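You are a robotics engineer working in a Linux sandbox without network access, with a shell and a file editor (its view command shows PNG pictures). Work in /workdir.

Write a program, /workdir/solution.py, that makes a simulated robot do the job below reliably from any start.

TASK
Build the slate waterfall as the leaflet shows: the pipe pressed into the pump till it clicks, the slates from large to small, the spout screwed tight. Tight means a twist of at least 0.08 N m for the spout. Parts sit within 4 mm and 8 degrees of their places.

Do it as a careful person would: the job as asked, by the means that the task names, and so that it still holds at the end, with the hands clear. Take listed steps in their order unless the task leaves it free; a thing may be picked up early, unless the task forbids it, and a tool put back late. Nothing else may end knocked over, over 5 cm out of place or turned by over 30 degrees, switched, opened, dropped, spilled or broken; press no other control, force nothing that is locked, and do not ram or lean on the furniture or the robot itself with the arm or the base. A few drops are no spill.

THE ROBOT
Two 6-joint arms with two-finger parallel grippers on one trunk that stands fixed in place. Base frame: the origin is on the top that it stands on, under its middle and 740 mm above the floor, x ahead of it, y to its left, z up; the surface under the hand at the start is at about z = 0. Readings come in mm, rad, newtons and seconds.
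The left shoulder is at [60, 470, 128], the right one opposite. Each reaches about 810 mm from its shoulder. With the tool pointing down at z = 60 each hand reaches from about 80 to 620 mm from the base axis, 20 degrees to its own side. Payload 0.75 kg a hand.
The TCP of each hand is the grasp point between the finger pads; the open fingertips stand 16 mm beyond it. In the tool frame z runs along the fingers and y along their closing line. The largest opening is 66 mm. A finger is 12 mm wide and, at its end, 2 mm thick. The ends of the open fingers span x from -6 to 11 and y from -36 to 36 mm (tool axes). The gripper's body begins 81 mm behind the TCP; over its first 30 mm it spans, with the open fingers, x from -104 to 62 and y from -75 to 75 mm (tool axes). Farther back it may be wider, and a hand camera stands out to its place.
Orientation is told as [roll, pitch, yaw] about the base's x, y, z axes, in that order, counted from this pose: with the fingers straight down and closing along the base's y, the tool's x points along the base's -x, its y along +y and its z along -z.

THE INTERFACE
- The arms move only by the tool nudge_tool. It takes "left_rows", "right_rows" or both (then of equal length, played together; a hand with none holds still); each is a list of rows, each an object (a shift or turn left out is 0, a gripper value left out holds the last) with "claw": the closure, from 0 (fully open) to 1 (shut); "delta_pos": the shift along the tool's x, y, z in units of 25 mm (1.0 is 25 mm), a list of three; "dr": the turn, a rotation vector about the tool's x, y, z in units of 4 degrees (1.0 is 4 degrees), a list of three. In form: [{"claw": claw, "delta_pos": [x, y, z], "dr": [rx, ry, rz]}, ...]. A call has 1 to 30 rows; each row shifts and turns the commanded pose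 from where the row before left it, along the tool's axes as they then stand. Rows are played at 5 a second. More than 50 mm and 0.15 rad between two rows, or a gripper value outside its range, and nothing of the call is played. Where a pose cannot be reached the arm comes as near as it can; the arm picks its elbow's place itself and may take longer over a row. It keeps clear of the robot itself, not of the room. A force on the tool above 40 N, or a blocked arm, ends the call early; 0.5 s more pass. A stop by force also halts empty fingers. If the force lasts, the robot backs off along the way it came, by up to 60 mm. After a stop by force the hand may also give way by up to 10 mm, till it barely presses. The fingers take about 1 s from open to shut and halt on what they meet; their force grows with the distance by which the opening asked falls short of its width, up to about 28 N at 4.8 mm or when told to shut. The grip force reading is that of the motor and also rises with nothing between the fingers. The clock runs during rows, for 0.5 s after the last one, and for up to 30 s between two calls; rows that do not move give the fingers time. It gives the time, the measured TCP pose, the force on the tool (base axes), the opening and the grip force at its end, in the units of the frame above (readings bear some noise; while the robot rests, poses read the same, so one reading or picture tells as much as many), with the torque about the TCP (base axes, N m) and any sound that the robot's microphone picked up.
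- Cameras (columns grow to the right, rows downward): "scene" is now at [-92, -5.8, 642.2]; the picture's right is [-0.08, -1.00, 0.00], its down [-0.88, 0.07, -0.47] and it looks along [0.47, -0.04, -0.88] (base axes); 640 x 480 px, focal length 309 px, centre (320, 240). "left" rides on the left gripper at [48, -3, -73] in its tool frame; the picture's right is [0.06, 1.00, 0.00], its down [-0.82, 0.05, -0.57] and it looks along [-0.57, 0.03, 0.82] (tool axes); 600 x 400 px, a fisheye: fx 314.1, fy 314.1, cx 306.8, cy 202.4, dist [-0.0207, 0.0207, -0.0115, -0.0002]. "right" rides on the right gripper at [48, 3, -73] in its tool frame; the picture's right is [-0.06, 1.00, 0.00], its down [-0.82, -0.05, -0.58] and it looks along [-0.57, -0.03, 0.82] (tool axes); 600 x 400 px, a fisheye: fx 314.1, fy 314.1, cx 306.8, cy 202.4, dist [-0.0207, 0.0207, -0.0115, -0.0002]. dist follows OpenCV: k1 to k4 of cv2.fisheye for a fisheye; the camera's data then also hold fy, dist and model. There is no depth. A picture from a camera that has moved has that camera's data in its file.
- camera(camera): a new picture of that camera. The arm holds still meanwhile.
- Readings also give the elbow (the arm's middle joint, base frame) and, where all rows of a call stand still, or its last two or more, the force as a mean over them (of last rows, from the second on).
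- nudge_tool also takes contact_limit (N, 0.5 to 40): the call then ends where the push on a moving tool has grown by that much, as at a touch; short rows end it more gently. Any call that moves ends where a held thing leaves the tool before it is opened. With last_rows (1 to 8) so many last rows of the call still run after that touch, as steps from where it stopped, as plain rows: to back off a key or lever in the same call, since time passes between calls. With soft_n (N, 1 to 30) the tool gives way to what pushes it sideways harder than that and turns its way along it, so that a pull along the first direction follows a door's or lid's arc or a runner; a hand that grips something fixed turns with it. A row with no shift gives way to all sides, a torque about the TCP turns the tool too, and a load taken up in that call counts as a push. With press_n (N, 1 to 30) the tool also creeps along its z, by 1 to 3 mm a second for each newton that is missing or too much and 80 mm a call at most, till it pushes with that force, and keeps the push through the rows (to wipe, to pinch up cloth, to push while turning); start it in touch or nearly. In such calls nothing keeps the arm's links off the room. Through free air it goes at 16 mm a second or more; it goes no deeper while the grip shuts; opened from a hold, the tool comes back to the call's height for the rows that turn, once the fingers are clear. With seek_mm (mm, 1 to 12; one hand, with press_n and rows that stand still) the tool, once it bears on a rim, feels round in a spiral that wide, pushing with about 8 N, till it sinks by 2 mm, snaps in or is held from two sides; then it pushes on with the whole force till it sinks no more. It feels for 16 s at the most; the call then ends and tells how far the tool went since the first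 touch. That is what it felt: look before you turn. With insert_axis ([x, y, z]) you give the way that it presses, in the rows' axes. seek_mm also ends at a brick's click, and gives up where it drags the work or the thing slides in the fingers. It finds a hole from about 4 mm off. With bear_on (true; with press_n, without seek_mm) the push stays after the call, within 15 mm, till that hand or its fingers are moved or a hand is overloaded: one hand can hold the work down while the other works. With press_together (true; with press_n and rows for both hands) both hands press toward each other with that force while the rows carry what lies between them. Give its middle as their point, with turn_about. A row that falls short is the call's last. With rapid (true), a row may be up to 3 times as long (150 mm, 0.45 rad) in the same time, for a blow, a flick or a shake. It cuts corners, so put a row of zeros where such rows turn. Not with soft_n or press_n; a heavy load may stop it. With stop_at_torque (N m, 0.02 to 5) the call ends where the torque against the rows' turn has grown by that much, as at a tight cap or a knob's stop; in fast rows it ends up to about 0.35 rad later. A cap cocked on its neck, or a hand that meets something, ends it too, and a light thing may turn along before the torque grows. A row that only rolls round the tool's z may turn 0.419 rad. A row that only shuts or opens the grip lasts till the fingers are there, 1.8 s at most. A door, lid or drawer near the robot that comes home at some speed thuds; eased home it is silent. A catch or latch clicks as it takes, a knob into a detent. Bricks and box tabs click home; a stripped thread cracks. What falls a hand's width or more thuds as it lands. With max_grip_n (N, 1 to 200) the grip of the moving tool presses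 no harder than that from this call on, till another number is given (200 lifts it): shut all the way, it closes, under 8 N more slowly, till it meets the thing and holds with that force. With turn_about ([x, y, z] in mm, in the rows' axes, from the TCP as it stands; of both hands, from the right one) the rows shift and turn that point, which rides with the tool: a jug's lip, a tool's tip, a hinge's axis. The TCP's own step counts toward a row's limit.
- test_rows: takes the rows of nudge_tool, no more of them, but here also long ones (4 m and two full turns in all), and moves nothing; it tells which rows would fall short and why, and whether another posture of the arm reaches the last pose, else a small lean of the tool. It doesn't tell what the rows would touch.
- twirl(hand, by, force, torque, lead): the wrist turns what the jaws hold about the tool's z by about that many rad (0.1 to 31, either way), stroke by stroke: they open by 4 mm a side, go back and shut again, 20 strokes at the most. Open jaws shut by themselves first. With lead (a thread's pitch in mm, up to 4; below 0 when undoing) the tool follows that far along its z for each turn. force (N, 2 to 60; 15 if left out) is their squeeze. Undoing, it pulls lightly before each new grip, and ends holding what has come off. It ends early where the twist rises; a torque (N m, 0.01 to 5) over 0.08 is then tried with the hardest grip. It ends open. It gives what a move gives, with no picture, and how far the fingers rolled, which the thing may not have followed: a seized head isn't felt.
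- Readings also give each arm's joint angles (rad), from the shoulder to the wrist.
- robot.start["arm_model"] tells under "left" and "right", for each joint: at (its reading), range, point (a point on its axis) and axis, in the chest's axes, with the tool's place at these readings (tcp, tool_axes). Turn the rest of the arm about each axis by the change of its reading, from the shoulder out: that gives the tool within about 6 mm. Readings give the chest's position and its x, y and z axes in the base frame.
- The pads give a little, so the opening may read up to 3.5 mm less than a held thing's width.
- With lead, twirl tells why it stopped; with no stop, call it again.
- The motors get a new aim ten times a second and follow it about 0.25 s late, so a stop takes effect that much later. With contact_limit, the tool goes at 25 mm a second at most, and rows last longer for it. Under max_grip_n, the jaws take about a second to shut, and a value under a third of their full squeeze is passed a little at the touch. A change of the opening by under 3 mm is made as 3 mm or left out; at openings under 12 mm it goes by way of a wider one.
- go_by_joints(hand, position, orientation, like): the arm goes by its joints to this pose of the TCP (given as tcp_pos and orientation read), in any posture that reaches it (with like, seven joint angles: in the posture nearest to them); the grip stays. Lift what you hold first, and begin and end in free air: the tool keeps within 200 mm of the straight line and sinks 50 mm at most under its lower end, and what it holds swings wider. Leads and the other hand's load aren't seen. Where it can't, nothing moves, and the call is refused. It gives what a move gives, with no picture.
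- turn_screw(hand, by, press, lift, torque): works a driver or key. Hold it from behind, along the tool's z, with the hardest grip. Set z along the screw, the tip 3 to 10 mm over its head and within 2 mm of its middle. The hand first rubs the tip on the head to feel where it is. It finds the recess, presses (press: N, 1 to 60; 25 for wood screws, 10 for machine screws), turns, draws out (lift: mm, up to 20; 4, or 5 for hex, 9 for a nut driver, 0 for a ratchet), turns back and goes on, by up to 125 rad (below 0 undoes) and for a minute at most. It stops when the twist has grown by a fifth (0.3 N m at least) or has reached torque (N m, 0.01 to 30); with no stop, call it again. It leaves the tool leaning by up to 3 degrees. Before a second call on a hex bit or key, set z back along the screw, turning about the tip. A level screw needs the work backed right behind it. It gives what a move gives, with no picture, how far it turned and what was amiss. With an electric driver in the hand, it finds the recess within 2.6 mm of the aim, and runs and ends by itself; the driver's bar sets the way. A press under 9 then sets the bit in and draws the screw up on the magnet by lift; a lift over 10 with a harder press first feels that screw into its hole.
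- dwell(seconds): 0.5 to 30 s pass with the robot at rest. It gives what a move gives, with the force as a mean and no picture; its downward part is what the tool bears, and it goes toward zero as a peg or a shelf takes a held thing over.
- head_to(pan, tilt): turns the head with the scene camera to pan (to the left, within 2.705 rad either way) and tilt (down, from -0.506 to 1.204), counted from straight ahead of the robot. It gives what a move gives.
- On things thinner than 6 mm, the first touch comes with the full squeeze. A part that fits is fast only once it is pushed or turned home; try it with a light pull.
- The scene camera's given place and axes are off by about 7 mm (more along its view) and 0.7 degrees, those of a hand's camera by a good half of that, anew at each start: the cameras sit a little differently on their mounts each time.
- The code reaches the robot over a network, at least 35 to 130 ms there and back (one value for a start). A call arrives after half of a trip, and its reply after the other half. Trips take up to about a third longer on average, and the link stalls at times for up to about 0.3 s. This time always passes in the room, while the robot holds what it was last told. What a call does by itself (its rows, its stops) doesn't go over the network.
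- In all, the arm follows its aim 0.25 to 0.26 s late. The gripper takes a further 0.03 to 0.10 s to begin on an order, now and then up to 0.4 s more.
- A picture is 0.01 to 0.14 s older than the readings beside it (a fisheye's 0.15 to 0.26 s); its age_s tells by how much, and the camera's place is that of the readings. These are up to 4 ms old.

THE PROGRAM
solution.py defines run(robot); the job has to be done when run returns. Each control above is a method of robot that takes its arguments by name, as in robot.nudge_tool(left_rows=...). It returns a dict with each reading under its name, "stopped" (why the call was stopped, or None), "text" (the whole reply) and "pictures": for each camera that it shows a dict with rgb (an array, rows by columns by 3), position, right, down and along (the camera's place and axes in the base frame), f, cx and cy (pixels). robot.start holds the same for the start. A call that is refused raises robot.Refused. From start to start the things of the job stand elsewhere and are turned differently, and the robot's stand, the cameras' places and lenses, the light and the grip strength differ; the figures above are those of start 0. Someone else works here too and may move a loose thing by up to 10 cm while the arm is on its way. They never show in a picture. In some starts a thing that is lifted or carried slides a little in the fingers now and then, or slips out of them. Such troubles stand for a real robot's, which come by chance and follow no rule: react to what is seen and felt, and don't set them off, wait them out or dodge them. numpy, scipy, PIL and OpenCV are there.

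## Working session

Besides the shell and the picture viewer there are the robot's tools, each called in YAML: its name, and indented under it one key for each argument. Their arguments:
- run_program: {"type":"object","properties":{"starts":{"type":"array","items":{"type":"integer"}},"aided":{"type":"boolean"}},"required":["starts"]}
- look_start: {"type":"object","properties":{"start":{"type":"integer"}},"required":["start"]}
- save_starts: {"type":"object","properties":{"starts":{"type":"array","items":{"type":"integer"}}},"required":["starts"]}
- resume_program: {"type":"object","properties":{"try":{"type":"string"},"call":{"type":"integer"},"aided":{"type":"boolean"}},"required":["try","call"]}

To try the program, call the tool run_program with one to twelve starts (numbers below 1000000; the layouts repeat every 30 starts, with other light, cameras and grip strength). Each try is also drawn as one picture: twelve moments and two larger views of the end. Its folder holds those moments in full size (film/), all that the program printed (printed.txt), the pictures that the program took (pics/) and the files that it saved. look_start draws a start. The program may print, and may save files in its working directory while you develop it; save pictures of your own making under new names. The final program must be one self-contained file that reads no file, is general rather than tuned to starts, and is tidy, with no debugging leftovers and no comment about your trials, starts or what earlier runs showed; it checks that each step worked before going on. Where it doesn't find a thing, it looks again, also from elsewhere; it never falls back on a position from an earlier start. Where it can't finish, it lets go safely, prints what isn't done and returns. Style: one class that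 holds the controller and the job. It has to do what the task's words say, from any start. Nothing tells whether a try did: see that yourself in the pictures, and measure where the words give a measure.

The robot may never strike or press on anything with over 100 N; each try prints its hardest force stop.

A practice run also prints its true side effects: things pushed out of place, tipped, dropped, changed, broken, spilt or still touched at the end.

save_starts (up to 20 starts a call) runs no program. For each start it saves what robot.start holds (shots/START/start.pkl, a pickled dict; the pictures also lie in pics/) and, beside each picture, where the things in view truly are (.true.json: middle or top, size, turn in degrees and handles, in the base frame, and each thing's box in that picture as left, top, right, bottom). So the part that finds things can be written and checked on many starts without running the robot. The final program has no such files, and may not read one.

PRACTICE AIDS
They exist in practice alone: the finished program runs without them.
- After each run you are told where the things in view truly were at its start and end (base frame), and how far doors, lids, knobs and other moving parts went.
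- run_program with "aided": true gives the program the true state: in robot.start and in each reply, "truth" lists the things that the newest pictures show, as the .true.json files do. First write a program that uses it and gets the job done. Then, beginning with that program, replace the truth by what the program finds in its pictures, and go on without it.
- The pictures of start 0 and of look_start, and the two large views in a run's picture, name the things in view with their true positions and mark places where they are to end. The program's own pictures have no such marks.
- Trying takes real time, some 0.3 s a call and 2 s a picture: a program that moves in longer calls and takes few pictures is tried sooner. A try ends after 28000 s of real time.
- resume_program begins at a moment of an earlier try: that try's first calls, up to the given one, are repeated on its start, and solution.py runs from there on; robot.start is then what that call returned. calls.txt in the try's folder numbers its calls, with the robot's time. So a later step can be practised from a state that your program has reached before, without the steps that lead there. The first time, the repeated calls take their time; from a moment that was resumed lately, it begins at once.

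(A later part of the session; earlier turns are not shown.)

```bash
cd /workdir && cat src/a_math.py src/b_edges.py
```

```text
"""Builds the slate waterfall: pump, jacket, pipe, deck, cups, slates with spacers, spout."""
import contextlib
import itertools
import math
from types import SimpleNamespace as Record

import cv2
import numpy as np
from scipy.spatial.transform import Rotation

# ---------------------------------------------------------------- poses and the arms' kinematics
# Lengths are in mm, angles in rad. A pose is a 4 x 4 matrix. Joint vectors leave out the
# dummy joint and count about the same axes on both arms.

HANDS = ("left", "right")
OTHER = {"left": "right", "right": "left"}
UP = np.array([0.0, 0.0, 1.0])
TOOL_DOWN = np.diag([-1.0, 1.0, -1.0])
SHOULDER = {"left": np.array([60.0, 470.0, 128.0]), "right": np.array([60.0, -470.0, 128.0])}
JOINT_SIGN = {"left": np.array([-1, 1, 1, -1, 1, -1]), "right": np.ones(6)}
JOINT_LOW = np.array([-3.0, -1.765, 0.35, -2.7, 0.22, -2.9])
JOINT_HIGH = np.array([3.0, 1.17, 3.05, 2.7, 2.15, 2.9])
JOINT_STIFFNESS = np.array([300.0, 300.0, 300.0, 80.0, 80.0, 80.0])
UPPER_ARM = np.array([59.5, 0.0, 300.0])
FOREARM = 300.0
HAND_LENGTH = 199.8
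FULL_OPENING = 66.0


def turn(axis, angle):
    """Rotation matrix about a base axis (0, 1, 2); an array of angles gives a stack of them."""
    angle = np.asarray(angle, float)
    out = np.zeros(angle.shape + (3, 3))
    i, j = (axis + 1) % 3, (axis + 2) % 3
    out[..., axis, axis] = 1
    out[..., i, i] = out[..., j, j] = np.cos(angle)
    out[..., j, i] = np.sin(angle)
    out[..., i, j] = -out[..., j, i]
    return out


def from_rotvec(vector):
    return Rotation.from_rotvec(vector).as_matrix()


def to_rotvec(matrix):
    return Rotation.from_matrix(matrix).as_rotvec()


def wrap(angle):
    return (angle + math.pi) % (2 * math.pi) - math.pi


def norm(vectors):
    return np.linalg.norm(vectors, axis=-1)


def make_pose(position=(0, 0, 0), rotation=np.eye(3)):
    pose = np.eye(4)
    pose[:3, :3], pose[:3, 3] = rotation, position
    return pose


def upright(x, y, z=0.0, yaw=0.0):
    return make_pose((x, y, z), turn(2, yaw))


def inverse(pose):
    return make_pose(-pose[:3, :3].T @ pose[:3, 3], pose[:3, :3].T)


def apply(pose, points):
    return np.asarray(points, float) @ pose[:3, :3].T + pose[:3, 3]


def shifted(pose, step):
    return make_pose(pose[:3, 3] + step, pose[:3, :3])


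def yaw_of(pose):
    return math.atan2(pose[1, 0], pose[0, 0])


def tilt_of(pose):
    return math.acos(min(1.0, abs(pose[2, 2])))


def tool_axes(heading, lean=0.0):
    """Fingers down, the camera looking toward `heading`; `lean` swings the fingertips that way."""
    return turn(2, heading) @ turn(1, -lean) @ TOOL_DOWN


def facing(direction):
    """Axes whose z points along `direction`."""
    return turn(2, math.atan2(direction[1], direction[0])) @ turn(1, math.atan2(norm(direction[:2]), direction[2]))


def chain(hand, q):
    """Elbow, wrist, TCP and tool axes for joint angles q (one vector or a stack)."""
    q = np.asarray(q, float)
    upper = turn(2, q[..., 0]) @ turn(1, q[..., 1])
    fore = upper @ turn(1, q[..., 2])
    axes = fore @ turn(2, q[..., 3]) @ turn(1, q[..., 4]) @ turn(2, q[..., 5])
    elbow = SHOULDER[hand] + upper @ UPPER_ARM
    wrist = elbow + FOREARM * fore[..., 2]
    return elbow, wrist, wrist + HAND_LENGTH * axes[..., 2], axes


def forward(hand, q):
    return make_pose(*chain(hand, q)[2:])


def backward(hand, pose):
    """Joint angles with the elbow up that give this pose, or None beyond the reach."""
    wrist = pose[:3, 3] - HAND_LENGTH * pose[:3, 2] - SHOULDER[hand]
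    upper, span = norm(UPPER_ARM), norm(wrist)
    if not 40 < span < upper + FOREARM:
        return None
    slope = math.atan2(norm(wrist[:2]), wrist[2])
    shoulder = slope - math.acos((upper ** 2 + span ** 2 - FOREARM ** 2) / (2 * upper * span))
    shoulder -= math.atan2(UPPER_ARM[0], UPPER_ARM[2])
    fore = slope + math.acos((FOREARM ** 2 + span ** 2 - upper ** 2) / (2 * FOREARM * span))
    waist = math.atan2(wrist[1], wrist[0])
    rest = (turn(2, waist) @ turn(1, fore)).T @ pose[:3, :3]
    roll, bend = math.atan2(rest[1, 2], rest[0, 2]), math.acos(np.clip(rest[2, 2], -1, 1))
    spin = math.atan2(rest[2, 1], -rest[2, 0])
    return np.array([waist, shoulder, fore - shoulder, roll, bend, spin])


def lead(hand, q, way=0.0):
    """How far the commands have to lead the joints, against the arm's weight and against the friction
    of joints that are to move forward (`way` 1) or backward (-1)."""
    elbow, wrist = (((point - SHOULDER[hand]) * turn(2, q[..., 0])[..., 0]).sum(-1) for point in chain(hand, q)[:2])
    weight, friction = np.zeros_like(q), np.zeros_like(q) + (5.7, 0, 8, 2.5, 2.6, 4)
    weight[..., 1], weight[..., 2], friction[..., 1] = (110 - wrist) / 19, (elbow - wrist) / 30, np.abs(wrist) / 39
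    return (weight + friction * way) / 1000


def leverage(hand, q, point):
    """How far a point of the tool moves with each joint (3 x 6, mm/rad)."""
    tcp, axes = chain(hand, np.vstack([q, q + 1e-5 * np.eye(6)]))[2:]
    places = tcp + axes @ point
    return (places[1:] - places[0]).T / 1e-5


def thrust(hand, q, point):
    """How far the commands have to lead the joints for each newton with which a point of the tool pushes down."""
    return -leverage(hand, q, point)[2] / 1000 / JOINT_STIFFNESS


def way_of(change):
    return np.clip(change / 1.2e-3, -1, 1)


# An arm's calibration: joint offsets, the camera's shift and turn on its mount, the base's shift
# and tilt, and the sag of shoulder and elbow at full stretch. These are their expected sizes.
CALIBRATION_SPREAD = np.r_[np.radians([1.0, 0.6, 0.6, 2.5, 2.0, 2.5]), [3.5] * 3, np.radians([0.4] * 3),
                           [2.5, 2.5, 1.5], np.radians([0.12, 0.12]), np.radians([0.3, 0.3])]


def joint_errors(q, calibration):
    errors = np.zeros_like(q) + calibration[:6]
    fore = np.sin(q[..., 1] + q[..., 2])
    errors[..., 1] += calibration[17] * (np.sin(q[..., 1] + 0.2) + fore) / 2
    errors[..., 2] += calibration[18] * fore
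    return errors


def base_error(hand, calibration):
    tilt = turn(0, calibration[15]) @ turn(1, calibration[16])
    return make_pose(SHOULDER[hand] - tilt @ SHOULDER[hand] + calibration[12:15], tilt)


def true_tool(hand, q, calibration):
    """Where the TCP and the tool axes truly are when the motors read q."""
    base = base_error(hand, calibration)
    tcp, axes = chain(hand, q + joint_errors(q, calibration))[2:]
    return apply(base, tcp), base[:3, :3] @ axes


def true_mount(mount, calibration):
    return make_pose(mount[:3, 3] + calibration[6:9], from_rotvec(calibration[9:12]) @ mount[:3, :3])


# ---------------------------------------------------------------- cameras

def project(lens, points):
    """Pixels of points given in the camera's frame."""
    x, y, z = np.moveaxis(points, -1, 0)
    if lens.dist is None:
        scale = 1 / np.maximum(z, 1e-3)
    else:
        radius = np.hypot(x, y) + 1e-9
        angle = np.minimum(np.arctan2(radius, z), 1.45)
        scale = angle * np.polyval(np.r_[lens.dist[::-1], 1], angle ** 2) / radius
    return np.stack([lens.cx + lens.fx * scale * x, lens.cy + lens.fy * scale * y], -1)


def pixels(view, points):
    return project(view.lens, (np.asarray(points, float) - view.pose[:3, 3]) @ view.pose[:3, :3])


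def sample(image, uv):
    """Interpolated values of an image at pixels uv (any shape), zero outside of it."""
    flat = np.asarray(uv, np.float32).reshape(-1, 2)
    padded = np.zeros((-(-max(len(flat), 1) // 512) * 512, 2), np.float32)
    padded[:len(flat)] = flat
    values = cv2.remap(image, padded.reshape(-1, 512, 2), None, cv2.INTER_LINEAR)
    return values.reshape((-1,) + image.shape[2:])[:len(flat)].reshape(uv.shape[:-1] + image.shape[2:])


def blur(image, sigma):
    return cv2.GaussianBlur(image, (0, 0), sigma)


def tones(rgb):
    """Log brightness, redness and blueness."""
    red, green, blue = np.moveaxis(np.log(rgb.astype(np.float32) + 12), -1, 0)
    return np.stack([(red + green + blue) / 3, red - green, blue - green], -1)


def make_view(picture):
    lens = Record(fx=picture["f"], fy=picture.get("fy", picture["f"]), cx=picture["cx"], cy=picture["cy"],
                  dist=np.array(picture["dist"]) if picture.get("dist") is not None else None)
    axes = from_rotvec(to_rotvec(np.array([picture["right"], picture["down"], picture["along"]]).T))
    rgb = blur(np.asarray(picture["rgb"], np.float32), 0.7)
    free = np.zeros(rgb.shape[:2], np.float32)
    free[3:-3, 3:-3] = 1
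    if lens.dist is not None:
        rows, columns = np.indices(free.shape)
        free[np.hypot(columns - lens.cx, rows - lens.cy) > 1.02 * lens.fx] = 0
    return Record(lens=lens, pose=make_pose(picture["position"], axes), rgb=rgb, tones=tones(rgb), free=free,
                  hand=None, q=None, fields={})


# ---------------------------------------------------------------- fitting the edges of a part to pictures
# A shape has a table of edge samples: point, tangent, the normals of the two faces that meet there,
# and how rough the edge is. Round parts also list the pieces of their profile (radius and height
# at both ends), whose flanks depend on the viewpoint. Both are given for the part as it stands upright;
# `lay` is the pose of that upright frame in the shape's own.

def circle(diameter, centre=(0, 0), count=48):
    angles = np.arange(count) * 2 * math.pi / count
    return centre + diameter / 2 * np.c_[np.cos(angles), np.sin(angles)]


def rectangle(length, width):
    return np.array([(1, -1), (1, 1), (-1, 1), (-1, -1)]) * (length / 2, width / 2)


def oval(length, width):
    unit = circle(2, count=64)
    return np.sign(unit) * np.abs(unit) ** (2 / 3) * (length / 2, width / 2)


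def loop(outline, z, face=1, rough=0.0):
    """Samples along an outline that runs anticlockwise round solid matter, or clockwise round a hole.
    It bounds a top (`face` 1) or an underside (-1)."""
    ring = np.vstack([outline, outline[:1]])
    along = np.r_[0, np.cumsum(norm(np.diff(ring, axis=0)))]
    count = int(4 * math.sqrt(along[-1]))
    at = (np.arange(count) + 0.5) / count * along[-1]

    def point(s):
        return np.c_[np.interp(s, along, ring[:, 0]), np.interp(s, along, ring[:, 1]), np.full(count, z)]

    tangents = point(at + 0.3) - point(at - 0.3)
    tangents /= norm(tangents)[:, None]
    return np.c_[point(at), tangents, np.cross(tangents, UP), np.tile(np.r_[face * UP, rough], (count, 1))]


def hole(outline, z):
    return loop(outline[::-1], z)


def box_edges(length, width, height):
    outline = rectangle(length, width)
    corners = [[x, y, z, 0, 0, 1, np.sign(x), 0, 0, 0, np.sign(y), 0, 0]
               for x, y in outline for z in np.linspace(0, height, 10)[2:-1]]
    return np.vstack([loop(outline, height), loop(outline, 0, -1, rough=1.0)[::2], corners])


def flanks(profile, eye, rough):
    """Samples along the outline of a round part as it is seen from `eye` (in its own frame)."""
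    rows = []
    heading, distance = math.atan2(eye[1], eye[0]), norm(eye[:2]) + 1e-6
    for r0, z0, r1, z1 in profile:
        slope = (r1 - r0) / (z1 - z0)
        cosine = (r0 + slope * (eye[2] - z0)) / distance
        for side in (-1, 1) if abs(cosine) < 0.7 and distance * (z1 - z0) > 3 * abs(eye[2] - z0) else ():
            angle = heading + side * math.acos(cosine)
            outward = np.array([math.cos(angle), math.sin(angle), 0])
            tangent = (outward * slope + UP) / math.hypot(slope, 1)
            for z in np.linspace(z0, z1, int(2 * math.sqrt(z1 - z0)) + 2)[1:-1]:
                rows.append(np.r_[outward * (r0 + slope * (z - z0)) + z * UP, tangent, outward, 0, 0, 0, rough])
    return np.array(rows).reshape(-1, 13)


def visible_edges(view, shape, pose):
    """The samples that face the camera, with their pixels and outward normals in the picture."""
    pose = pose @ shape.lay
    eye = apply(inverse(pose), view.pose[:3, 3])
    details = shape.details if norm(eye) < 330 else ()
    table = np.vstack([shape.edges, flanks(shape.profile, eye, shape.rough), *details])
    sight = eye - table[:, :3]
    sight /= norm(sight)[:, None]
    toward = np.c_[(sight * table[:, 6:9]).sum(1), (sight * table[:, 9:12]).sum(1)]
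    crease = (toward.min(1) > 0.05) & (table[:, 11] != 0)
    outer = (table[:, :2] * table[:, 6:8]).sum(1) > 0
    outline = (np.where(outer, toward.max(1), toward[:, 1]) > 0.05) & (toward.min(1) < 0)
    shown = crease | outline | ~table[:, 9:12].any(1)
    table, crease, outer = table[shown], crease[shown], outer[shown]
    uv, ahead, outward = pixels(view, apply(pose, table[:, :3] + 0.2 * np.stack([0 * table[:, :3], table[:, 3:6],
                                                                               table[:, 6:9]])))
    normals = (ahead - uv)[:, ::-1] * (1, -1) / (norm(ahead - uv)[:, None] + 1e-9)
    normals *= np.where(((outward - uv) * normals).sum(1) < 0, -1, 1)[:, None]
    return Record(points=apply(shape.lay, table[:, :3]), uv=uv, normals=normals, crease=crease, outer=outer,
                  slack=np.hypot(1, table[:, 12] * view.lens.fx / norm(eye - table[:, :3])))


def edge_field(view, sigma):
    """Direction (as a doubled angle) and distinctness (0 to 1) of the colour edges at one scale."""
    if sigma not in view.fields:
        image = blur(view.tones * np.float32([1, 0.8, 0.8]), sigma)
        du, dv = (cv2.Sobel(image, cv2.CV_32F, *order) / 8 for order in ((1, 0), (0, 1)))
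        uu, vv, uv = (du * du).sum(2), (dv * dv).sum(2), (du * dv).sum(2)
        view.fields[sigma] = np.dstack([uu - vv, 2 * uv]) / (uu + vv + (0.06 / (sigma + 0.7)) ** 2)[..., None]
    return view.fields[sigma] * view.free[..., None]


def search(view, shape, pose, reach, turns=(0.0,), alike=None, motion="slide"):
    """The pose, moved by up to `reach` mm and turned by one of `turns`, whose edges match best. The `motion` is
    a slide in its own plane, a lean, or a swing about the camera, as when the camera's aim is in doubt.
    The colour counts too if `alike` tells for each pixel how well it has the shape's."""
    middle, pivot = apply(pose, shape.middle * UP), upright(0, 0, shape.middle)
    eye = make_pose(view.pose[:3, 3], facing(middle - view.pose[:3, 3]))
    distance = norm(middle - eye[:3, 3])

    def moved(x, y, angle):
        if motion == "swing":
            return eye @ make_pose(rotation=from_rotvec([x / distance, y / distance, angle])) @ inverse(eye) @ pose
        if motion == "lean":
            return pose @ pivot @ make_pose(rotation=from_rotvec(np.array([x, y, 0]) / shape.size[2])) @ inverse(pivot)
        return pose @ upright(x, y, 0, angle)

    def on_grid(points, angle):
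        here, *slid = (pixels(view, apply(moved(*axis, angle), points)) for axis in ((0, 0), (1, 0), (0, 1)))
        return here + np.tensordot(grid, slid - here, 1)

    pixel = distance / view.lens.fx
    for stride, sigma, span in ((2 * pixel, 1.3, reach), (0.7 * pixel, 0.4, 3 * pixel)):
        steps = np.arange(-math.ceil(span / stride), math.ceil(span / stride) + 1) * stride
        grid = np.stack(np.meshgrid(steps, steps), -1).reshape(-1, 2)
        grid = grid[norm(grid) <= span + stride / 2]
        field, best = edge_field(view, sigma), (-2.0, pose)
        for angle in turns:
            edges = visible_edges(view, shape, moved(0, 0, angle))
            doubled = np.c_[edges.normals[:, 0] ** 2 - edges.normals[:, 1] ** 2, 2 * edges.normals.prod(1)]
            scores = (sample(field, on_grid(edges.points, angle)) * doubled).sum((1, 2)) / (len(doubled) + 1)
            if alike is not None:
                scores += 0.3 * sample(alike, on_grid(shape.patch, angle)).mean(1)
            if scores.max() > best[0]:
                best = (scores.max(), moved(*grid[scores.argmax()], angle))
        pose = best[1]
        turns = np.array([-0.5, -0.25, 0, 0.25, 0.5]) * (turns[1] - turns[0]) if len(turns) > 1 else (0.0,)
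    return pose


def foliage(view):
    return (view.tones[..., 1] < -0.08) & (view.tones[..., 2] < -0.3)


def match_edges(view, shape, pose, reach, screens):
    """Looks up to `reach` pixels across each sample for an edge. Brightness has to drop across a crease,
    and the shape's tint, if it has one, across its outline. `screens` are boxes that may hide samples."""
    edges = visible_edges(view, shape, pose)
    widest = reach + edges.slack.max(initial=1) - 1
    offsets = np.arange(-math.ceil(widest) - 1.5, widest + 2, 0.5)
    lines = edges.uv[:, None] + offsets[:, None] * edges.normals[:, None]
    free = view.free * ~foliage(view) if shape.leafy else view.free
    seen = sample(free, lines[:, np.abs(offsets) <= 2.5]).min(1) > 0.99
    seen &= ~screened(view.pose[:3, 3], apply(pose, edges.points), screens)
    along = edges.normals[:, None, ::-1] * (1, -1)
    colours = sum(sample(view.rgb, lines + side * along) for side in (-1, 0, 1)) / 3
    drop = (colours[:, :-2] - colours[:, 2:]) / (colours.mean((1, 2))[:, None, None] + 25)
    strength = np.where(edges.crease[:, None] & shape.matt, drop.mean(2), norm(drop) / 1.7)
    if shape.tint is not None:
        strength = np.where((edges.outer & ~edges.crease)[:, None], drop @ shape.tint, strength)
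    strength = strength * (sample(free, lines[:, 1:-1]) > 0.99)
    before, middle, after, offsets = strength[:, :-2], strength[:, 1:-1], strength[:, 2:], offsets[2:-2]
    share = offsets / (reach + edges.slack[:, None] - 1)
    peaks = np.where((middle > before) & (middle >= after) & (np.abs(share) <= 1), np.maximum(middle, 0), 0)
    best = np.arange(len(peaks)), (np.sqrt(peaks) * np.exp(-0.7 * share ** 2)).argmax(1)
    offset = offsets[best[1]] + np.clip(0.25 * (after - before)[best] / ((2 * middle - before - after)[best] + 1e-9),
                                        -0.5, 0.5)
    return Record(view=view, points=edges.points[seen], uv=(edges.uv + offset[:, None] * edges.normals)[seen],
                  normals=(edges.normals / edges.slack[:, None])[seen],
                  weight=np.clip((peaks[best] - 0.015) / 0.06, 0, 1)[seen], total=max(len(seen), 1))


def fit(views, shape, pose, spread, reaches=(3, 2, 2), screens=()):
    """Moves a pose till the shape's edges lie on those in the views. `spread` tells how far it is expected
    to shift along, and to turn about, the shape's axes at its middle; zero fixes that freedom.
    The result's support is the share of the unhidden samples that found their edge."""
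    centre = upright(0, 0, shape.middle)
    free = np.flatnonzero(spread)
    spread = np.asarray(spread, float)[free]

    def moved(change):
        full = np.zeros(6)
        full[free] = change * spread
        return pose @ centre @ make_pose(full[:3], from_rotvec(full[3:])) @ inverse(centre)

    def misfit(change):
        there = moved(change)
        return np.concatenate([((pixels(m.view, apply(there, m.points)) - m.uv) * m.normals).sum(1) for m in matches])

    change = np.zeros(len(free))
    for reach in reaches:
        matches = [match_edges(view, shape, moved(change), reach, screens) for view in views]
        strength = np.concatenate([m.weight for m in matches])
        errors = misfit(change)
        slopes = np.stack([(misfit(change + 1e-3 * axis) - errors) * 1e3 for axis in np.eye(len(free))], 1)
        step = np.zeros(len(free))
        for width in np.linspace(reach, max(0.3 * reach, 0.8), 4):
            weights = strength / (1 + ((errors + slopes @ step) / width) ** 2) ** 2 / max(1.0, width) ** 2
            normal = slopes.T @ (slopes * weights[:, None]) + np.eye(len(free))
            step = -np.linalg.solve(normal, slopes.T @ (weights * errors) + change)
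        change = change + step
    agree = np.minimum(strength * 2, 1) * (np.abs(misfit(change)) < 1.0)
    for match, part in zip(matches, np.split(agree, np.cumsum([len(m.weight) for m in matches])[:-1])):
        match.agree = part
    return Record(pose=moved(change), support=agree.sum() / (len(agree) + 2), matches=matches,
                  seen=len(agree) / sum(m.total for m in matches))


def hide(view, corners, margin=3):
    """Marks the convex body with these corners as hiding what lies behind it."""
    corners = np.asarray(corners, float)
    share = np.linspace(0, 1, 7)[:, None, None, None]
    points = apply(inverse(view.pose), (corners[:, None] * share + corners * (1 - share)).reshape(-1, 3))
    points = points[points[:, 2] > 0.15 * norm(points)]
    if len(points):
        outline = cv2.convexHull(np.int32(np.round(project(view.lens, points))))
        cv2.fillConvexPoly(view.free, outline, 0)
        cv2.polylines(view.free, [outline], True, 0, 2 * margin + 1)


def prism(outline, bottom, top):
    return np.vstack([np.c_[outline, np.full(len(outline), z)] for z in (bottom, top)])
```

```bash
cd /workdir && for r in runs/0[5-8]*_start*; do [ -f $r/log.txt ] && awk -v r=$(basename $r) '/ pick [a-z]/ && !/->/ {k=$3" "$4; t=$1} /TROUBLE.*(left the tool|slipped out)/ {print r, k, "dt", $1-t, $4}' $r/log.txt; done | sort -u | awk '{print}' | column -t | head -70; ls -d runs/0[5-8]*_start* | wc -l
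```

```text
124bash: column: command not found
```

```bash
cd /workdir && cat src/d_find.py src/e_adjust.py src/f_space.py
```

```text
# ---------------------------------------------------------------- finding parts on the table

TABLE = np.array([(-20.0, -660.0), (700.0, 780.0)])
MOST_CANDIDATES = 8


def table_grid(spacing, corners=TABLE):
    steps = [np.arange(low, high, spacing) for low, high in np.transpose(corners)]
    return level(np.stack(np.meshgrid(*steps), -1).reshape(-1, 2), 0)


def beside_table(view):
    """The picture's tones less those of the bare table."""
    uv = pixels(view, table_grid(8, [(-40, -600), (650, 650)]))
    seen = sample(view.tones, uv)[sample(view.free, uv) > 0.99]
    tan = seen[(seen[:, 1] > 0.05) & (seen[:, 2] < -0.03)]
    return view.tones - np.float32(np.median(tan, 0) if len(tan) > 20 else (4.8, 0.2, -0.3))


def likeness(contrast, shape):
    """For each pixel, how well (0 to 1) it has the shape's colour."""
    best = np.zeros(contrast.shape[:2], np.float32)
    for colour in shape.colours:
        strength = float(norm(colour))
        along = contrast[..., 1:] @ colour / strength ** 2
        across = contrast[..., 1:] @ (colour[::-1] * np.float32([1, -1])) / strength
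        hue = np.exp(-(across / (0.04 + 0.22 * strength * np.clip(along, 0.5, 1.5))) ** 2)
        best = np.maximum(best, np.clip(np.minimum(2 * along - 0.4, 5 - 2 * along), 0, 1) * hue)
    return best * ((contrast[..., 0] > shape.shade[0]) & (contrast[..., 0] < shape.shade[1]))


def colour_share(view, alike, points):
    """The mean likeness over the unhidden points (the last axis but one); little in view counts against it."""
    uv = pixels(view, points)
    shown = sample(view.free, uv)
    return (sample(alike, uv) * shown).sum(-1) / np.maximum(shown.sum(-1), 0.5 * shown.shape[-1])


def slide_spread(shape):
    return [4, 4, 0, 0, 0, 0 if shape.round else 0.08]


def detect(view, kind, corners):
    """Places where a part of this kind may stand, each with a score of its colour and its edges.
    In a hand's view, a glare is worth a check too."""
    shape, base = SHAPES[kind], upright(0, 0, 5 if kind == "pipe" else 0)
    alike = likeness(beside_table(view), shape)
    guide = np.maximum(alike, np.float32(0.7) * (view.rgb.max(-1) > 245)) if view.hand else alike
    spacing = np.clip(shape.size[1] / 5, 4, 16)
    grid = table_grid(spacing, corners)
    yaws = np.radians([-8, 0, 8] if kind == "leaflet" else
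                      np.arange(0, 360 / shape.symmetry, min(15, 60 * shape.size[1] / shape.size[0])))
    grid = grid[sample(cv2.dilate(blur(guide * view.free, 1), np.ones((9, 9))),
                       pixels(view, grid[:, None] + turn(2, yaws) @ shape.patch[0])).max(1) > 0.15]
    response = np.array([colour_share(view, guide, grid[:, None] + apply(upright(0, 0, 0, yaw), shape.patch)) -
                         colour_share(view, guide, grid[:, None] + apply(upright(0, 0, 0, yaw), shape.fringe)) * 0.6
                         for yaw in yaws])
    best, found = response.max(0, initial=0), []
    while len(found) < MOST_CANDIDATES and best.max(initial=0) > 0.2:
        at = best.argmax()
        best[norm(grid - grid[at]) < max(0.6 * shape.size[1], 20)] = 0
        pose = upright(*grid[at], yaws[response[:, at].argmax()]) @ base
        found.append(locate(view, kind, pose, 6 + 1.5 * spacing, 180 if kind in FALLEN else 12, alike))
    return sorted(found, key=lambda thing: -thing.score)


def locate(view, kind, pose, reach, swivel, alike, screens=()):
    """The best fit of a part within `reach` mm and `swivel` degrees of a pose, with its score.
    Of the pipe, the stand is looked for first, and then the lean that the pipe has in it."""
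    shape, backing = SHAPES[kind], 0.9 if kind in FALLEN else 1.0
    if kind == "pipe":
        stand = locate(view, "stand", upright(*pose[:2, 3]), reach + 16, 44,
                       likeness(beside_table(view), SHAPES["stand"]))
        pose, backing = upright(*stand.pose[:2, 3], 5), 0.4 + 0.6 * stand.support
        result, leaning = (fit([view], shape, start, [0.8, 0.8, 0, 0.01, 0.01, 0], screens=screens)
                           for start in (pose, search(view, shape, pose, 11, alike=alike, motion="lean")))
        result = leaning if leaning.support > result.support + 0.1 else result
    else:
        swivel = min(swivel, 176 / shape.symmetry)
        turns = (0,) if shape.round else np.radians(np.arange(-swivel, swivel + 1, 4))
        start = search(view, shape, pose, reach, turns, alike)
        result = fit([view], shape, start, slide_spread(shape), screens=screens)
    return Record(kind=kind, pose=result.pose, support=result.support, score=backing * rate(view, kind, result, alike))


def rate(view, kind, result, alike):
    """How well (0 to 1) a fitted part agrees with the picture in edges and colour.
    From close by, clear edges are enough, since a glare may hide the colour."""
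    shape = SHAPES[kind]
    colour = colour_share(view, alike, apply(result.pose, shape.patch))
    colour -= 0.5 * colour_share(view, alike, apply(result.pose, shape.fringe))
    edges = result.support * min(1, 0.5 + result.seen * 0.7) * (1.2 if shape.leafy and view.hand else 1)
    if view.hand and result.support * result.seen > 0.75:
        return edges
    return edges * np.clip((0.6 if view.hand else 0.35) + colour, 0, 1)


def pump_markings(view, pose):
    """How much speaks for (above 0) or against the pump's dark socket, and a striped side on top, at this pose."""
    def shades(points):
        uv = pixels(view, apply(pose, points))
        return np.log(sample(view.rgb, uv).mean(-1) + 5) if sample(view.free, uv).min() > 0.99 else None

    sight, evidence = apply(inverse(pose), view.pose[:3, 3]) - 34 * UP, 0.0
    rings = shades(np.array([level(circle(diameter, count=16), 34) for diameter in (5, 9, 19, 23)]))
    if rings is not None and sight[2] > 0.25 * norm(sight):
        evidence += np.clip(2 * (rings[2:].mean() - rings[:2].mean()) - 0.22, -0.2, 0.4)
    stripes = shades(np.array([[(x, 16 * pose[2, 1], z) for x in np.linspace(-12, 12, 23)] for z in (12, 15, 18)]))
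    if stripes is not None and abs(pose[2, 1]) > 0.9:
        evidence += np.clip(2 * np.abs(stripes.mean(0)[2:] - stripes.mean(0)[:-2]).mean() - 0.1, -0.1, 0.1)
    return evidence


def tell_face(views, pose, screens):
    """The pump is nearly a cube. Its edges and markings tell which face it lies on; gives that kind and its pose."""
    options = []
    for kind, yaw in itertools.product(["pump", *DETOURS], np.radians([0, 90, 180, 270])):
        shape, start, merit = SHAPES[kind], pose @ upright(0, 0, 0, yaw), 0
        for view in views:
            result = fit([view], shape, search(view, shape, start, 8, (-0.07, 0, 0.07)), [3, 3, 1.5, 0.01, 0.01, 0.05],
                         screens=screens)
            merit += result.support + 1.5 * pump_markings(view, result.pose @ shape.lay)
        options.append((merit, kind, upright(*result.pose[:2, 3], 0, yaw_of(result.pose))))
    _, kind, pose = max(options, key=lambda option: option[0])
    return kind, fit(views, SHAPES[kind], pose, slide_spread(SHAPES[kind]), (6, 4, 3, 2, 2), screens).pose


def gather(views, kind, corners=TABLE):
    """Candidates from several views, each scored by all of the views that show its place."""
    found = [(view, hint) for view in views for hint in detect(view, kind, corners)]
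    hints = []
    for _, hint in sorted(found, key=lambda pair: -pair[1].score):
        if all(apart(hint, other) > 20 for other in hints):
            scores = [max([other.score for source, other in found if source is view and apart(hint, other) <= 20],
                          default=0.2) for view in views if sample(view.free, pixels(view, hint.pose[:3, 3])) > 0.99]
            hints.append(Record(kind=kind, pose=hint.pose, score=(hint.score + np.mean(scores or [0.2])) / 2))
    return hints


def apart(thing, other):
    return norm(thing.pose[:2, 3] - other.pose[:2, 3])


def overlap(thing, other):
    """Whether the middle of one thing lies within, or right at, the other."""
    return any((np.abs(apply(inverse(a.pose), b.pose[:3, 3])[:2]) < np.array(SHAPES[a.kind].size[:2]) / 2 + 5).all()
               for a, b in ((thing, other), (other, thing)))


def clutter(view):
    """For each pixel, how unlike (0 to 1) the bare table round it is, in the light or in a shadow."""
    contrast = beside_table(view)
    for _ in range(4):
        unlike = np.maximum(norm(contrast[..., 1:]) / 0.09 - 1, np.abs(contrast[..., 0] + 0.25) / 0.15 - 3.3)
        bare = np.dstack([view.free * (unlike < 0.5)] * 3)
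        contrast = contrast - blur(contrast * bare, 20) / (blur(bare, 20) + 0.1)
    return np.clip(np.maximum(unlike, 5 * norm(edge_field(view, 1.0)) - 2.5), 0, 1) * view.free
# ---------------------------------------------------------------- calibration from the hands' pictures
# A site is a place where a thing has stood still (x, y, z, yaw). A sighting holds the edges of the
# thing as one hand saw them there. Sites and both arms' calibrations are solved for together.

def make_site(pose, doubt=15.0):
    place = np.r_[pose[:2, 3], 0, yaw_of(pose)]
    return Record(place=place, prior=place.copy(), spread=np.array([doubt, doubt, 0.2, doubt / 100]))


def make_sighting(match, site):
    """All of its edges together count for twelve independent half-pixel measurements."""
    good = np.flatnonzero(match.agree > 0)
    good = good[::len(good) // 60 + 1]
    view = match.view
    return Record(hand=view.hand, q=view.q, mount=view.mount, lens=view.lens, site=site, points=match.points[good],
                  uv=match.uv[good], normals=match.normals[good],
                  weight=match.agree[good] * 12 / max(match.agree[good].sum(), 12) / 0.5 ** 2)


def adjust(sightings, calibration):
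    """Updates the calibration of one hand, and the sites that it saw, in place."""
    hand, lens, mount = sightings[0].hand, sightings[0].lens, sightings[0].mount
    sites = list({id(s.site): s.site for s in sightings}.values())
    counts = [len(s.uv) for s in sightings]
    row_view = np.repeat(np.arange(len(sightings)), counts)
    row_site = np.repeat([[id(site) for site in sites].index(id(s.site)) for s in sightings], counts)
    q = np.array([s.q for s in sightings])
    points, uv, normals, weight = (np.concatenate([getattr(s, key) for s in sightings])
                                   for key in ("points", "uv", "normals", "weight"))
    prior, spread = (np.array([getattr(site, key) for site in sites]) for key in ("prior", "spread"))
    size = len(CALIBRATION_SPREAD)

    def misfit(arm, places):
        tcp, axes = true_tool(hand, q, arm * CALIBRATION_SPREAD)
        place = prior + places * spread
        world = np.einsum("nij,nj->ni", turn(2, place[:, 3])[row_site], points) + place[row_site, :3]
        local = np.einsum("nji,nj->ni", axes[row_view], world - tcp[row_view])
        seen = project(lens, apply(inverse(true_mount(mount, arm * CALIBRATION_SPREAD)), local))
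        return ((seen - uv) * normals).sum(1)

    arm, places = calibration / CALIBRATION_SPREAD, (np.array([site.place for site in sites]) - prior) / spread
    for width in (20, 4, 1.5, 1.0):
        errors = misfit(arm, places)
        slopes = np.zeros((len(errors), size + places.size))
        for k, axis in enumerate(np.eye(size)):
            slopes[:, k] = (misfit(arm + 1e-3 * axis, places) - errors) * 1e3
        for k, axis in enumerate(np.eye(4)):
            slopes[np.arange(len(errors)), size + 4 * row_site + k] = (misfit(arm, places + 1e-3 * axis) - errors) * 1e3
        weights = weight / (1 + (errors / width) ** 2)
        normal = slopes.T @ (slopes * weights[:, None]) + np.eye(slopes.shape[1])
        step = -np.linalg.solve(normal, slopes.T @ (weights * errors) + np.r_[arm, places.ravel()])
        arm, places = arm + step[:size], places + step[size:].reshape(-1, 4)
    calibration[:] = arm * CALIBRATION_SPREAD
    for site, place in zip(sites, prior + places * spread):
        site.place = place
    errors = np.split(misfit(arm, places), np.cumsum(counts)[:-1])
    return [math.sqrt(np.mean(part ** 2)) for part in errors]


# ---------------------------------------------------------------- free space
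# The arms are rows of balls (x, y, z, radius); everything else is a box or a cylinder, rounded by some radius.

FINGER_BALLS = np.array([(-3.5, 1, 14, 2), (3.5, 1, 14, 2), (0, 2, 6, 6), (0, 4, -6, 8), (0, 7, -22, 12),
                         (0, 10, -42, 17), (0, 12, -62, 22)], float)
HAND_BALLS = np.array([*((x, y, -95, 17) for x in (-10, 12) for y in np.linspace(-60, 60, 6)),
                       *((x, y, -87, 9) for x in (-17, 19) for y in (-69, 69)),
                       (51, 0, -78, 16), (38, 0, -100, 14), (0, 0, -108, 28), (-30, 0, -107, 25), (-56, 0, -116, 26),
                       (-80, 0, -125, 28), (-48, 0, -145, 22), (0, 0, -145, 34), (0, 0, -195, 38)], float)
UNDERSIDE = np.vstack([level(circle(2, count=8), 0), level(circle(1.4, count=4), -0.7), -UP])


def make_box(pose, size, rounding=0.0, cylinder=False):
    """A box, or the cylinder within it, that stands on the origin of `pose`."""
    return Record(frame=inverse(pose @ upright(0, 0, size[2] / 2)), half=np.array(size) / 2 - rounding,
                  rounding=rounding, cylinder=cylinder)


def make_post(x, y, diameter, top, bottom=0.0, rounding=0.0):
    return make_box(upright(x, y, bottom), (diameter, diameter, top - bottom), rounding, True)


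def hand_balls(opening):
    finger = FINGER_BALLS + (0, opening / 2, 0, 0)
    return np.vstack([finger, finger * (1, -1, 1, 1), HAND_BALLS])


def arm_balls(hand, q, balls):
    """The balls of a whole arm (hand's `balls` first) for a stack of true joint vectors."""
    elbow, wrist, tcp, axes = chain(hand, np.atleast_2d(q))
    forearm = wrist[:, None] + (elbow - wrist)[:, None] * np.linspace(0.15, 1, 6)[:, None]
    centres = np.concatenate([tcp[:, None] + np.einsum("nij,kj->nki", axes, balls[:, :3]), forearm], 1)
    return centres, np.r_[balls[:, 3], [38] * 6]


def gaps(centres, radii, boxes):
    """For each ball, its distance from the nearest box."""
    least = np.full(centres.shape[:-1], 1e3)
    for box in boxes:
        local = np.abs(apply(box.frame, centres))
        if box.cylinder:
            local[..., 0], local[..., 1] = norm(local[..., :2]), 0
        beyond = local - box.half
        least = np.minimum(least, norm(np.maximum(beyond, 0)) + np.minimum(beyond.max(-1), 0) - box.rounding)
    return least - radii


def screened(eye, points, boxes):
    """For each point, whether a box stands between it and the eye."""
    hidden = np.zeros(len(points), bool)
    for box in boxes:
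        half = (box.half + 0.8 * box.rounding) * ((0.9, 0.9, 1) if box.cylinder else 1) - 0.5
        start, way = apply(box.frame, eye), (points - eye) @ box.frame[:3, :3].T + 1e-9
        near, far = np.sort([(-half - start) / way, (half - start) / way], axis=0)
        hidden |= np.maximum(near.max(1), 0) < np.minimum(far.min(1), 1)
    return hidden


def boxes_of(thing, in_stand=False):
    kind, pose, size = thing.kind, thing.pose, SHAPES[thing.kind].size
    if kind == "basin":
        return [make_box(pose @ upright(x, y), (length, width, 56)) for side in (-1, 1)
                for x, y, length, width in ((107.5 * side, 0, 5, 160), (0, 77.5 * side, 220, 5))]
    if kind == "deck":
        return [make_box(pose, (208, 148, 6)), make_box(pose, (28, 28, 21), cylinder=True)]
    if kind == "leaflet":
        return [make_box(pose @ make_pose(rotation=turn(1, math.radians(30))) @ upright(75, 0), (150, 428, 310))]
    stand = [make_post(*pose[:2, 3], 62, 30)] if kind == "stand" or kind == "pipe" and in_stand else []
    rounding = 0.2 * min(size) * (kind in ("cup", "spout", *SLATES))
    return stand if kind == "stand" else [make_box(pose, size, rounding, SHAPES[kind].round), *stand]


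def balls_of(kind, pose):
    """Points all over a part, as balls without a radius."""
    size = np.array(SHAPES[kind].size, float)
    steps = [np.linspace(0, side, int(side // 30) + 2) for side in size]
    points = np.stack(np.meshgrid(*steps), -1).reshape(-1, 3) - size * (0.5, 0.5, 0)
    return np.c_[apply(pose, points), np.zeros(len(points))]


FINGER_CORNERS = np.array([(-1, 0, 16), (8, 0, 16), (8, 2.5, 16), (-17, 3, -35), (29, 1, -52), (31, 28, -55),
                           (-22, 7, -81), (31, 40, -75)], float)
FEET = [make_box(upright(0, 0), (96, 96, 50), 20), *(make_post(*SHOULDER[hand][:2], 210, 10) for hand in HANDS)]
FIXTURES = [*FEET, make_post(0, 0, 70, 90), make_box(make_pose((0, 0, 65), turn(1, -0.23)), (46, 46, 560), 18),
            make_post(-110, 0, 140, 720, 540), *(make_post(*SHOULDER[hand][:2], 130, 150) for hand in HANDS)]
# The robot refuses to come this near to its own trunk and shoulders, give or take some 12 mm.
GUARDS = [make_post(0, 0, 124, 120, -50),
          *(make_post(*SHOULDER[hand][:2], *size, -50) for hand in HANDS for size in ((230, 90), (110, 180)))]


def wall_behind(leaflet_pose):
    return make_box(leaflet_pose @ upright(285, 0), (200, 3000, 1500))


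def hide_robot(view, arms):
    """Marks what the robot itself hides in a view."""
    hide(view, prism(circle(98, count=12), 0, 45), 1)
    cube = prism(rectangle(1.6, 1.6), -0.8, 0.8)
    for hand, arm in arms.items():
        hide(view, prism(circle(190, SHOULDER[hand][:2] - (12, 0), 8), 0, 15), 1)
        hide(view, prism(circle(120, SHOULDER[hand][:2], 8), 0, 100), 1)
        if hand != view.hand:
            q = arm.q + joint_errors(arm.q, arm.calibration)
            (centres,), radii = arm_balls(hand, q, hand_balls(arm.opening))
            hide(view, np.vstack([end + 30 * cube for end in (SHOULDER[hand], chain(hand, q)[0])]))
            for centre, radius in zip(centres, radii):
                hide(view, centre + (radius + 5) * cube)
```

```bash
cd /workdir && for r in runs/0[5-8]*_start*; do [ -f $r/log.txt ] && awk -v r=$(basename $r) '/ pick [a-z]/ && !/->/ {k=$3" "$4; t=$1} /TROUBLE.*(left the tool|slipped out)/ {print r, k, "dt", $1-t, $4}' $r/log.txt; done | sort -u | head -70
```

```text
055_start159 in pick dt 0 pick
055_start161 in pick dt 0 pick
056_start196 in pick dt 0 pick
056_start198 in pick dt 0 pick
056_start199 in pick dt 0 pick
056_start201 in pick dt 0 pick
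057_start199 in pick dt 0 pick
060_start199 in pick dt 0 pick
066_start211 in pick dt 0 pick
070_start220 in pick dt 0 pick
070_start242 in pick dt 0 pick
072_start305 in pick dt 0 pick
072_start310 in pick dt 0 pick
072_start312 in pick dt 0 pick
075_start315 in pick dt 0 pick
075_start318 small slate dt 26 place
076_start323 in pick dt 0 pick
076_start325 in pick dt 0 pick
076_start325 small slate dt 40 lower
076_start327 in pick dt 0 pick
076_start328 in pick dt 0 pick
079_start342 spout right dt 422 stroke
080_start342  dt 2082 stroke
082_start344 in pick dt 0 pick
082_start350 in pick dt 0 pick
```

```bash
cd /workdir && grep -h "" /dev/null; for r in runs/07[2-9]*_start* runs/08*_start*; do [ -f $r/log.txt ] && grep -A3 "ASKEW" $r/log.txt | grep -vE "fit#" | cut -c1-170 | sed "s/^/$(basename $r) /" | head -8; done | head -70; ./lg 075_start318 | grep -B9 -A3 "TROUBLE.*left the tool" | cut -c1-200 | head -40;  ./lg 076_start325 | grep -B12 "TROUBLE in lower" | cut -c1-200 | head -40
```

```text
072_start305  814 check_hold -> ASKEW #245 sup 0.70 moved [ -0.1 -10.    5.2] [-31.1  -0.3  -0.2] at (182.1 189.9 104.7 y-97.0 t31.4) w39.5
072_start305  814 pick -> width 39.5
072_start305  814 place left
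072_start305  820 check_hold -> ASKEW #246 sup 0.70 moved [-0.  0. -0.] [ 0.  0. -0.] at (315.9 133.9 97.8 y-84.8 t0.4) w39.5
072_start305  823 check_hold -> ASKEW #247 sup 0.70 moved [-0.  0.  0.] [-0.  0. -0.] at (315.5 135.0 38.5 y-84.7 t0.7) w39.5
072_start305  823 TROUBLE in place the pump lies askew in the fingers
072_start305  823 recover 
072_start305  827 put_down (250.0 -50.0 0.0 y-135.0 t0.0)
072_start309 1300 check_hold -> ASKEW #727 sup 0.00 moved [0. 0. 0.] [0. 0. 0.] at (612.9 -293.4 96.2 y73.0 t0.7) w42.2
072_start309 1300 pick -> width 42.2
072_start309 1300 put_down (100.0 -150.0 0.0 y90.0 t0.0)
072_start309 1309 check_hold -> ASKEW #750 sup 0.00 moved [0. 0. 0.] [0. 0. 0.] at (100.9 -150.9 97.6 y90.1 t0.4) w42.2
072_start309 1316 lower -> CONTACT 20:-1.4,-0.6,-0.8|2 12:0.3,-0.6,-0.0|1 6:0.3,-1.4,-0.5|1 2:-0.4,-0.9,-0.8|1 -1:-0.0,0.5,1.4|8 -4:0.9,2.1,3.7|16
072_start309 1324 confirm -> True right small slate (113.5 -132.0 0.0 y50.8 t0.0) 1.83 #753 true small slate [109.0, -129.0, 5.0] y-128
072_start309 1346 measure -> pipe seen True #762 sup 0.87 rel (-0.8 0.3 25.9 y-150.0 t1.3)
075_start315 1920 check_hold -> ASKEW #803 sup 0.00 moved [0. 0. 0.] [0. 0. 0.] at (97.6 32.9 98.1 y-165.2 t0.5) w22.8
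075_start315 1920 pick -> width 22.8
075_start315 1920 place left
075_start315 1931 check_hold -> #804 sup 0.79 moved [-0.   0.9  0.6] [-1. -0. -0.] at (387.7 258.5 207.6 y-28.7 t1.1) w22.8
076_start327 1565 check_hold -> ASKEW #986 sup 0.00 moved [0. 0. 0.] [0. 0. 0.] at (418.9 -457.6 99.2 y-0.1 t0.2) w25.8
076_start327 1565 pick -> width 25.8
076_start327 1565 place right
076_start327 1573 check_hold -> ASKEW #1009 sup 0.00 moved [0. 0. 0.] [0. 0. 0.] at (240.4 -27.0 207.9 y72.6 t0.1) w25.8
076_start327 1573 TROUBLE in place the spout lies askew in the fingers
076_start327 1573 recover 
076_start327 1575 put_down (75.0 -175.0 0.0 y90.0 t0.0)
076_start327 1582 check_hold -> ASKEW #1032 sup 0.00 moved [0. 0. 0.] [0. 0. 0.] at (74.2 -175.7 98.0 y89.7 t0.4) w25.8
076_start328 1364 check_hold -> ASKEW #919 sup 0.00 moved [0. 0. 0.] [0. 0. 0.] at (583.8 -177.7 96.9 y-61.5 t0.5) w43.8
076_start328 1364 pick -> width 43.8
076_start328 1364 put_down (225.0 -75.0 0.0 y90.0 t0.0)
076_start328 1378 check_hold -> ASKEW #942 sup 0.00 moved [0. 0. 0.] [0. 0. 0.] at (223.1 -75.5 97.5 y90.4 t0.4) w43.2
076_start328 1384 lower -> CONTACT 20:1.0,-2.1,-0.8|1 12:-0.5,-1.3,-0.3|1 6:1.1,-0.5,-1.4|1 2:1.6,-0.5,-0.6|1 -1:0.5,0.5,1.7|6 -4:0.5,0.5,4.5|11
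076_start328 1394 confirm -> True right small slate (213.8 -61.4 0.0 y130.2 t0.0) 1.87 #944 true small slate [219.0, -61.0, 5.0] y-50
076_start328 1413 measure -> pipe seen True #950 sup 0.85 rel (-0.5 0.7 25.9 y-150.2 t0.4)
079_start336 1182 check_hold -> ASKEW #584 sup 0.00 moved [0. 0. 0.] [0. 0. 0.] at (99.3 15.8 96.0 y-88.3 t0.6) w51.8
079_start336 1182 pick -> width 51.8
079_start336 1182 put_down (225.0 -50.0 0.0 y-45.0 t0.0)
079_start336 1188 check_hold -> ASKEW #607 sup 0.90 moved [ 1.7 -0.8  0.3] [  0.1  -0.7 -17.9] at (226.1 -51.1 96.8 y-63.0 t0.5) w51.8
079_start336 1196 lower -> CONTACT 20:-0.4,1.7,-2.1|0 12:-1.1,1.4,-1.7|1 6:-0.3,1.8,-2.0|-0 2:0.3,-1.5,1.8|1 -1:0.2,-0.4,1.4|6 -4:0.9,-1.5,4.3|8
079_start336 1217 confirm -> True right large slate (225.6 -51.2 0.0 y-45.3 t0.0) 1.90 #610 true large slate [227.0, -49.0, 5.0] y135
079_start336 1235 confirm -> True left large slate (225.3 -52.0 0.0 y-45.2 t0.0) 1.83 #613 true large slate [227.0, -49.0, 5.0] y135
079_start336 --
079_start339 1446 check_hold -> ASKEW #833 sup 0.70 moved [-1.7 -0.5 -1.3] [ -2.1  -1.1 -20.1] at (613.0 -294.2 95.9 y53.8 t2.0) w43.4
079_start339 1446 pick -> width 43.4
079_start339 1446 put_down (125.0 -100.0 0.0 y-135.0 t0.0)
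079_start339 1457 check_hold -> ASKEW #834 sup 0.88 moved [ 0.  0. -0.] [-0. -0. -0.] at (124.8 -101.1 99.6 y-135.2 t0.3) w43.4
079_start339 1464 lower -> CONTACT 20:0.9,-0.1,-0.8|2 12:0.8,0.2,-0.3|1 6:-0.3,0.3,-0.3|0 2:0.8,-0.5,-0.4|0 -1:-0.5,-0.4,0.0|2 -4:-0.3,0.2,2.2|8
079_start339 1477 confirm -> True right small slate (126.2 -98.5 0.0 y-139.4 t0.0) 1.82 #838 true small slate [122.0, -97.0, 5.0] y41
079_start339 1500 measure -> pipe seen True #847 sup 0.89 rel (-0.6 0.0 25.8 y-150.1 t1.0)
082_start345 1035 check_hold -> ASKEW #578 sup 0.00 moved [0. 0. 0.] [0. 0. 0.] at (94.6 31.4 98.5 y-165.2 t0.3) w22.8
082_start345 1035 pick -> width 22.8
082_start345 1035 place left
082_start345 1045 check_hold -> #579 sup 0.85 moved [-0.   0.4  0.9] [-1. -0. -0.] at (383.2 257.0 207.7 y-29.2 t0.9) w22.8
1221 install ======== small slate
1228 confirm -> True right small slate (381.4 -341.1 0.0 y61.2 t0.0) 1.94 #862 true small slate [387.0, -340.0, 5.0] y60
1228 pick small slate right lean 38 w 44 cost 1.9 from (381.4 -341.1 0.0 y-118.8 t0.0) to (297.0 45.0 139.0 y113.5 t0.0)
1239 closely small slate joint #863 0.78 alone #866 0.85  moved [-0.2  0.5  0.6] [0.  0.  0.1]
1246 steps 49:-0.3,-0.0,-0.4|2 39:-0.8,0.3,-1.1|2 31:-0.4,0.0,-0.2|2 24:0.4,0.1,0.0|2 18:0.4,0.2,-0.2|2 13:0.6,0.0,-0.3|1 9:-0.8,-0.3,-0.6|1
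1252 check_hold -> #867 sup 0.70 moved [-0.3  0.5  0.3] [-0.   0.1  0.3] at (380.8 -340.5 101.2 y-118.5 t0.5) w43.3
1252 pick -> width 43.3
1252 place right
1254 REPLY nudge_tool stopped in row 9 (right hand): the held thing left the tool; the commanded pose is now the measured one []
1254 TROUBLE in place the right arm was stopped: stopped in row 9 (right hand): the held thing left the tool; the commanded pose is now the measured one
1254 recover 
1264 install ======== small slate
1268 confirm -> True right small slate (363.3 -294.9 0.0 y106.0 t0.0) 1.87 #871 true small slate [369.0, -294.0, 5.0] y107
1374 pick small slate right lean 46 w 44 cost 2.2 from (140.4 -135.1 0.0 y153.1 t0.0) to (346.9 82.4 139.0 y103.7 t0.0)
1384 closely small slate joint #987 0.99 alone #989 0.97  moved [0.1 0.8 0.4] [0.  0.  0.3]
1390 steps 49:1.0,-1.3,-0.9|1 39:-0.6,0.1,-1.6|0 31:-0.1,-0.5,-0.3|2 24:0.5,0.1,0.3|2 18:0.3,0.5,-0.3|2 13:-0.2,-0.2,-0.3|2 9:0.0,0.6,-0.6|2
1396 check_hold -> #991 sup 0.72 moved [ 0.4  0.  -0. ] [-0.   0.  -1.6] at (139.4 -136.1 98.6 y151.8 t0.5) w43.4
1396 pick -> width 43.4
1396 place right
1404 check_hold -> #996 sup 0.82 moved [ 0.3  0.1 -5.1] [1.1 0.1 0.1] at (349.0 82.3 201.1 y103.5 t1.0) w43.2
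1404 fit#997 check_guide basin sup 0.94 seen 0.15 n32 moved [ 0.5 -0.   0.1] [0.  0.  0.1]
1404 fit#998 check_guide pipe sup 0.76 seen 0.31 n33 moved [ 0.1 -0.1  0. ] [0. 0. 0.]
1408 lower -> 198:-0.6,0.4,-4.1|2 192:0.8,-0.2,-3.2|2 187:1.4,-0.7,-1.6|1 183:0.0,-0.5,-2.0|1 180:-0.3,-0.3,-1.0|-0
1411 enter -> True after 4 steps: 179:1.8,-0.2,-1.3|-0 176:-0.0,-0.7,-1.8|1 172:-0.3,-0.5,-1.2|1 170:-1.0,-0.2,-3.8|-1
1414 REPLY nudge_tool stopped in row 1 (right hand): the held thing left the tool; the commanded pose is now the measured one []
1414 TROUBLE in lower the right arm was stopped: stopped in row 1 (right hand): the held thing left the tool; the commanded pose is now the measured one
```

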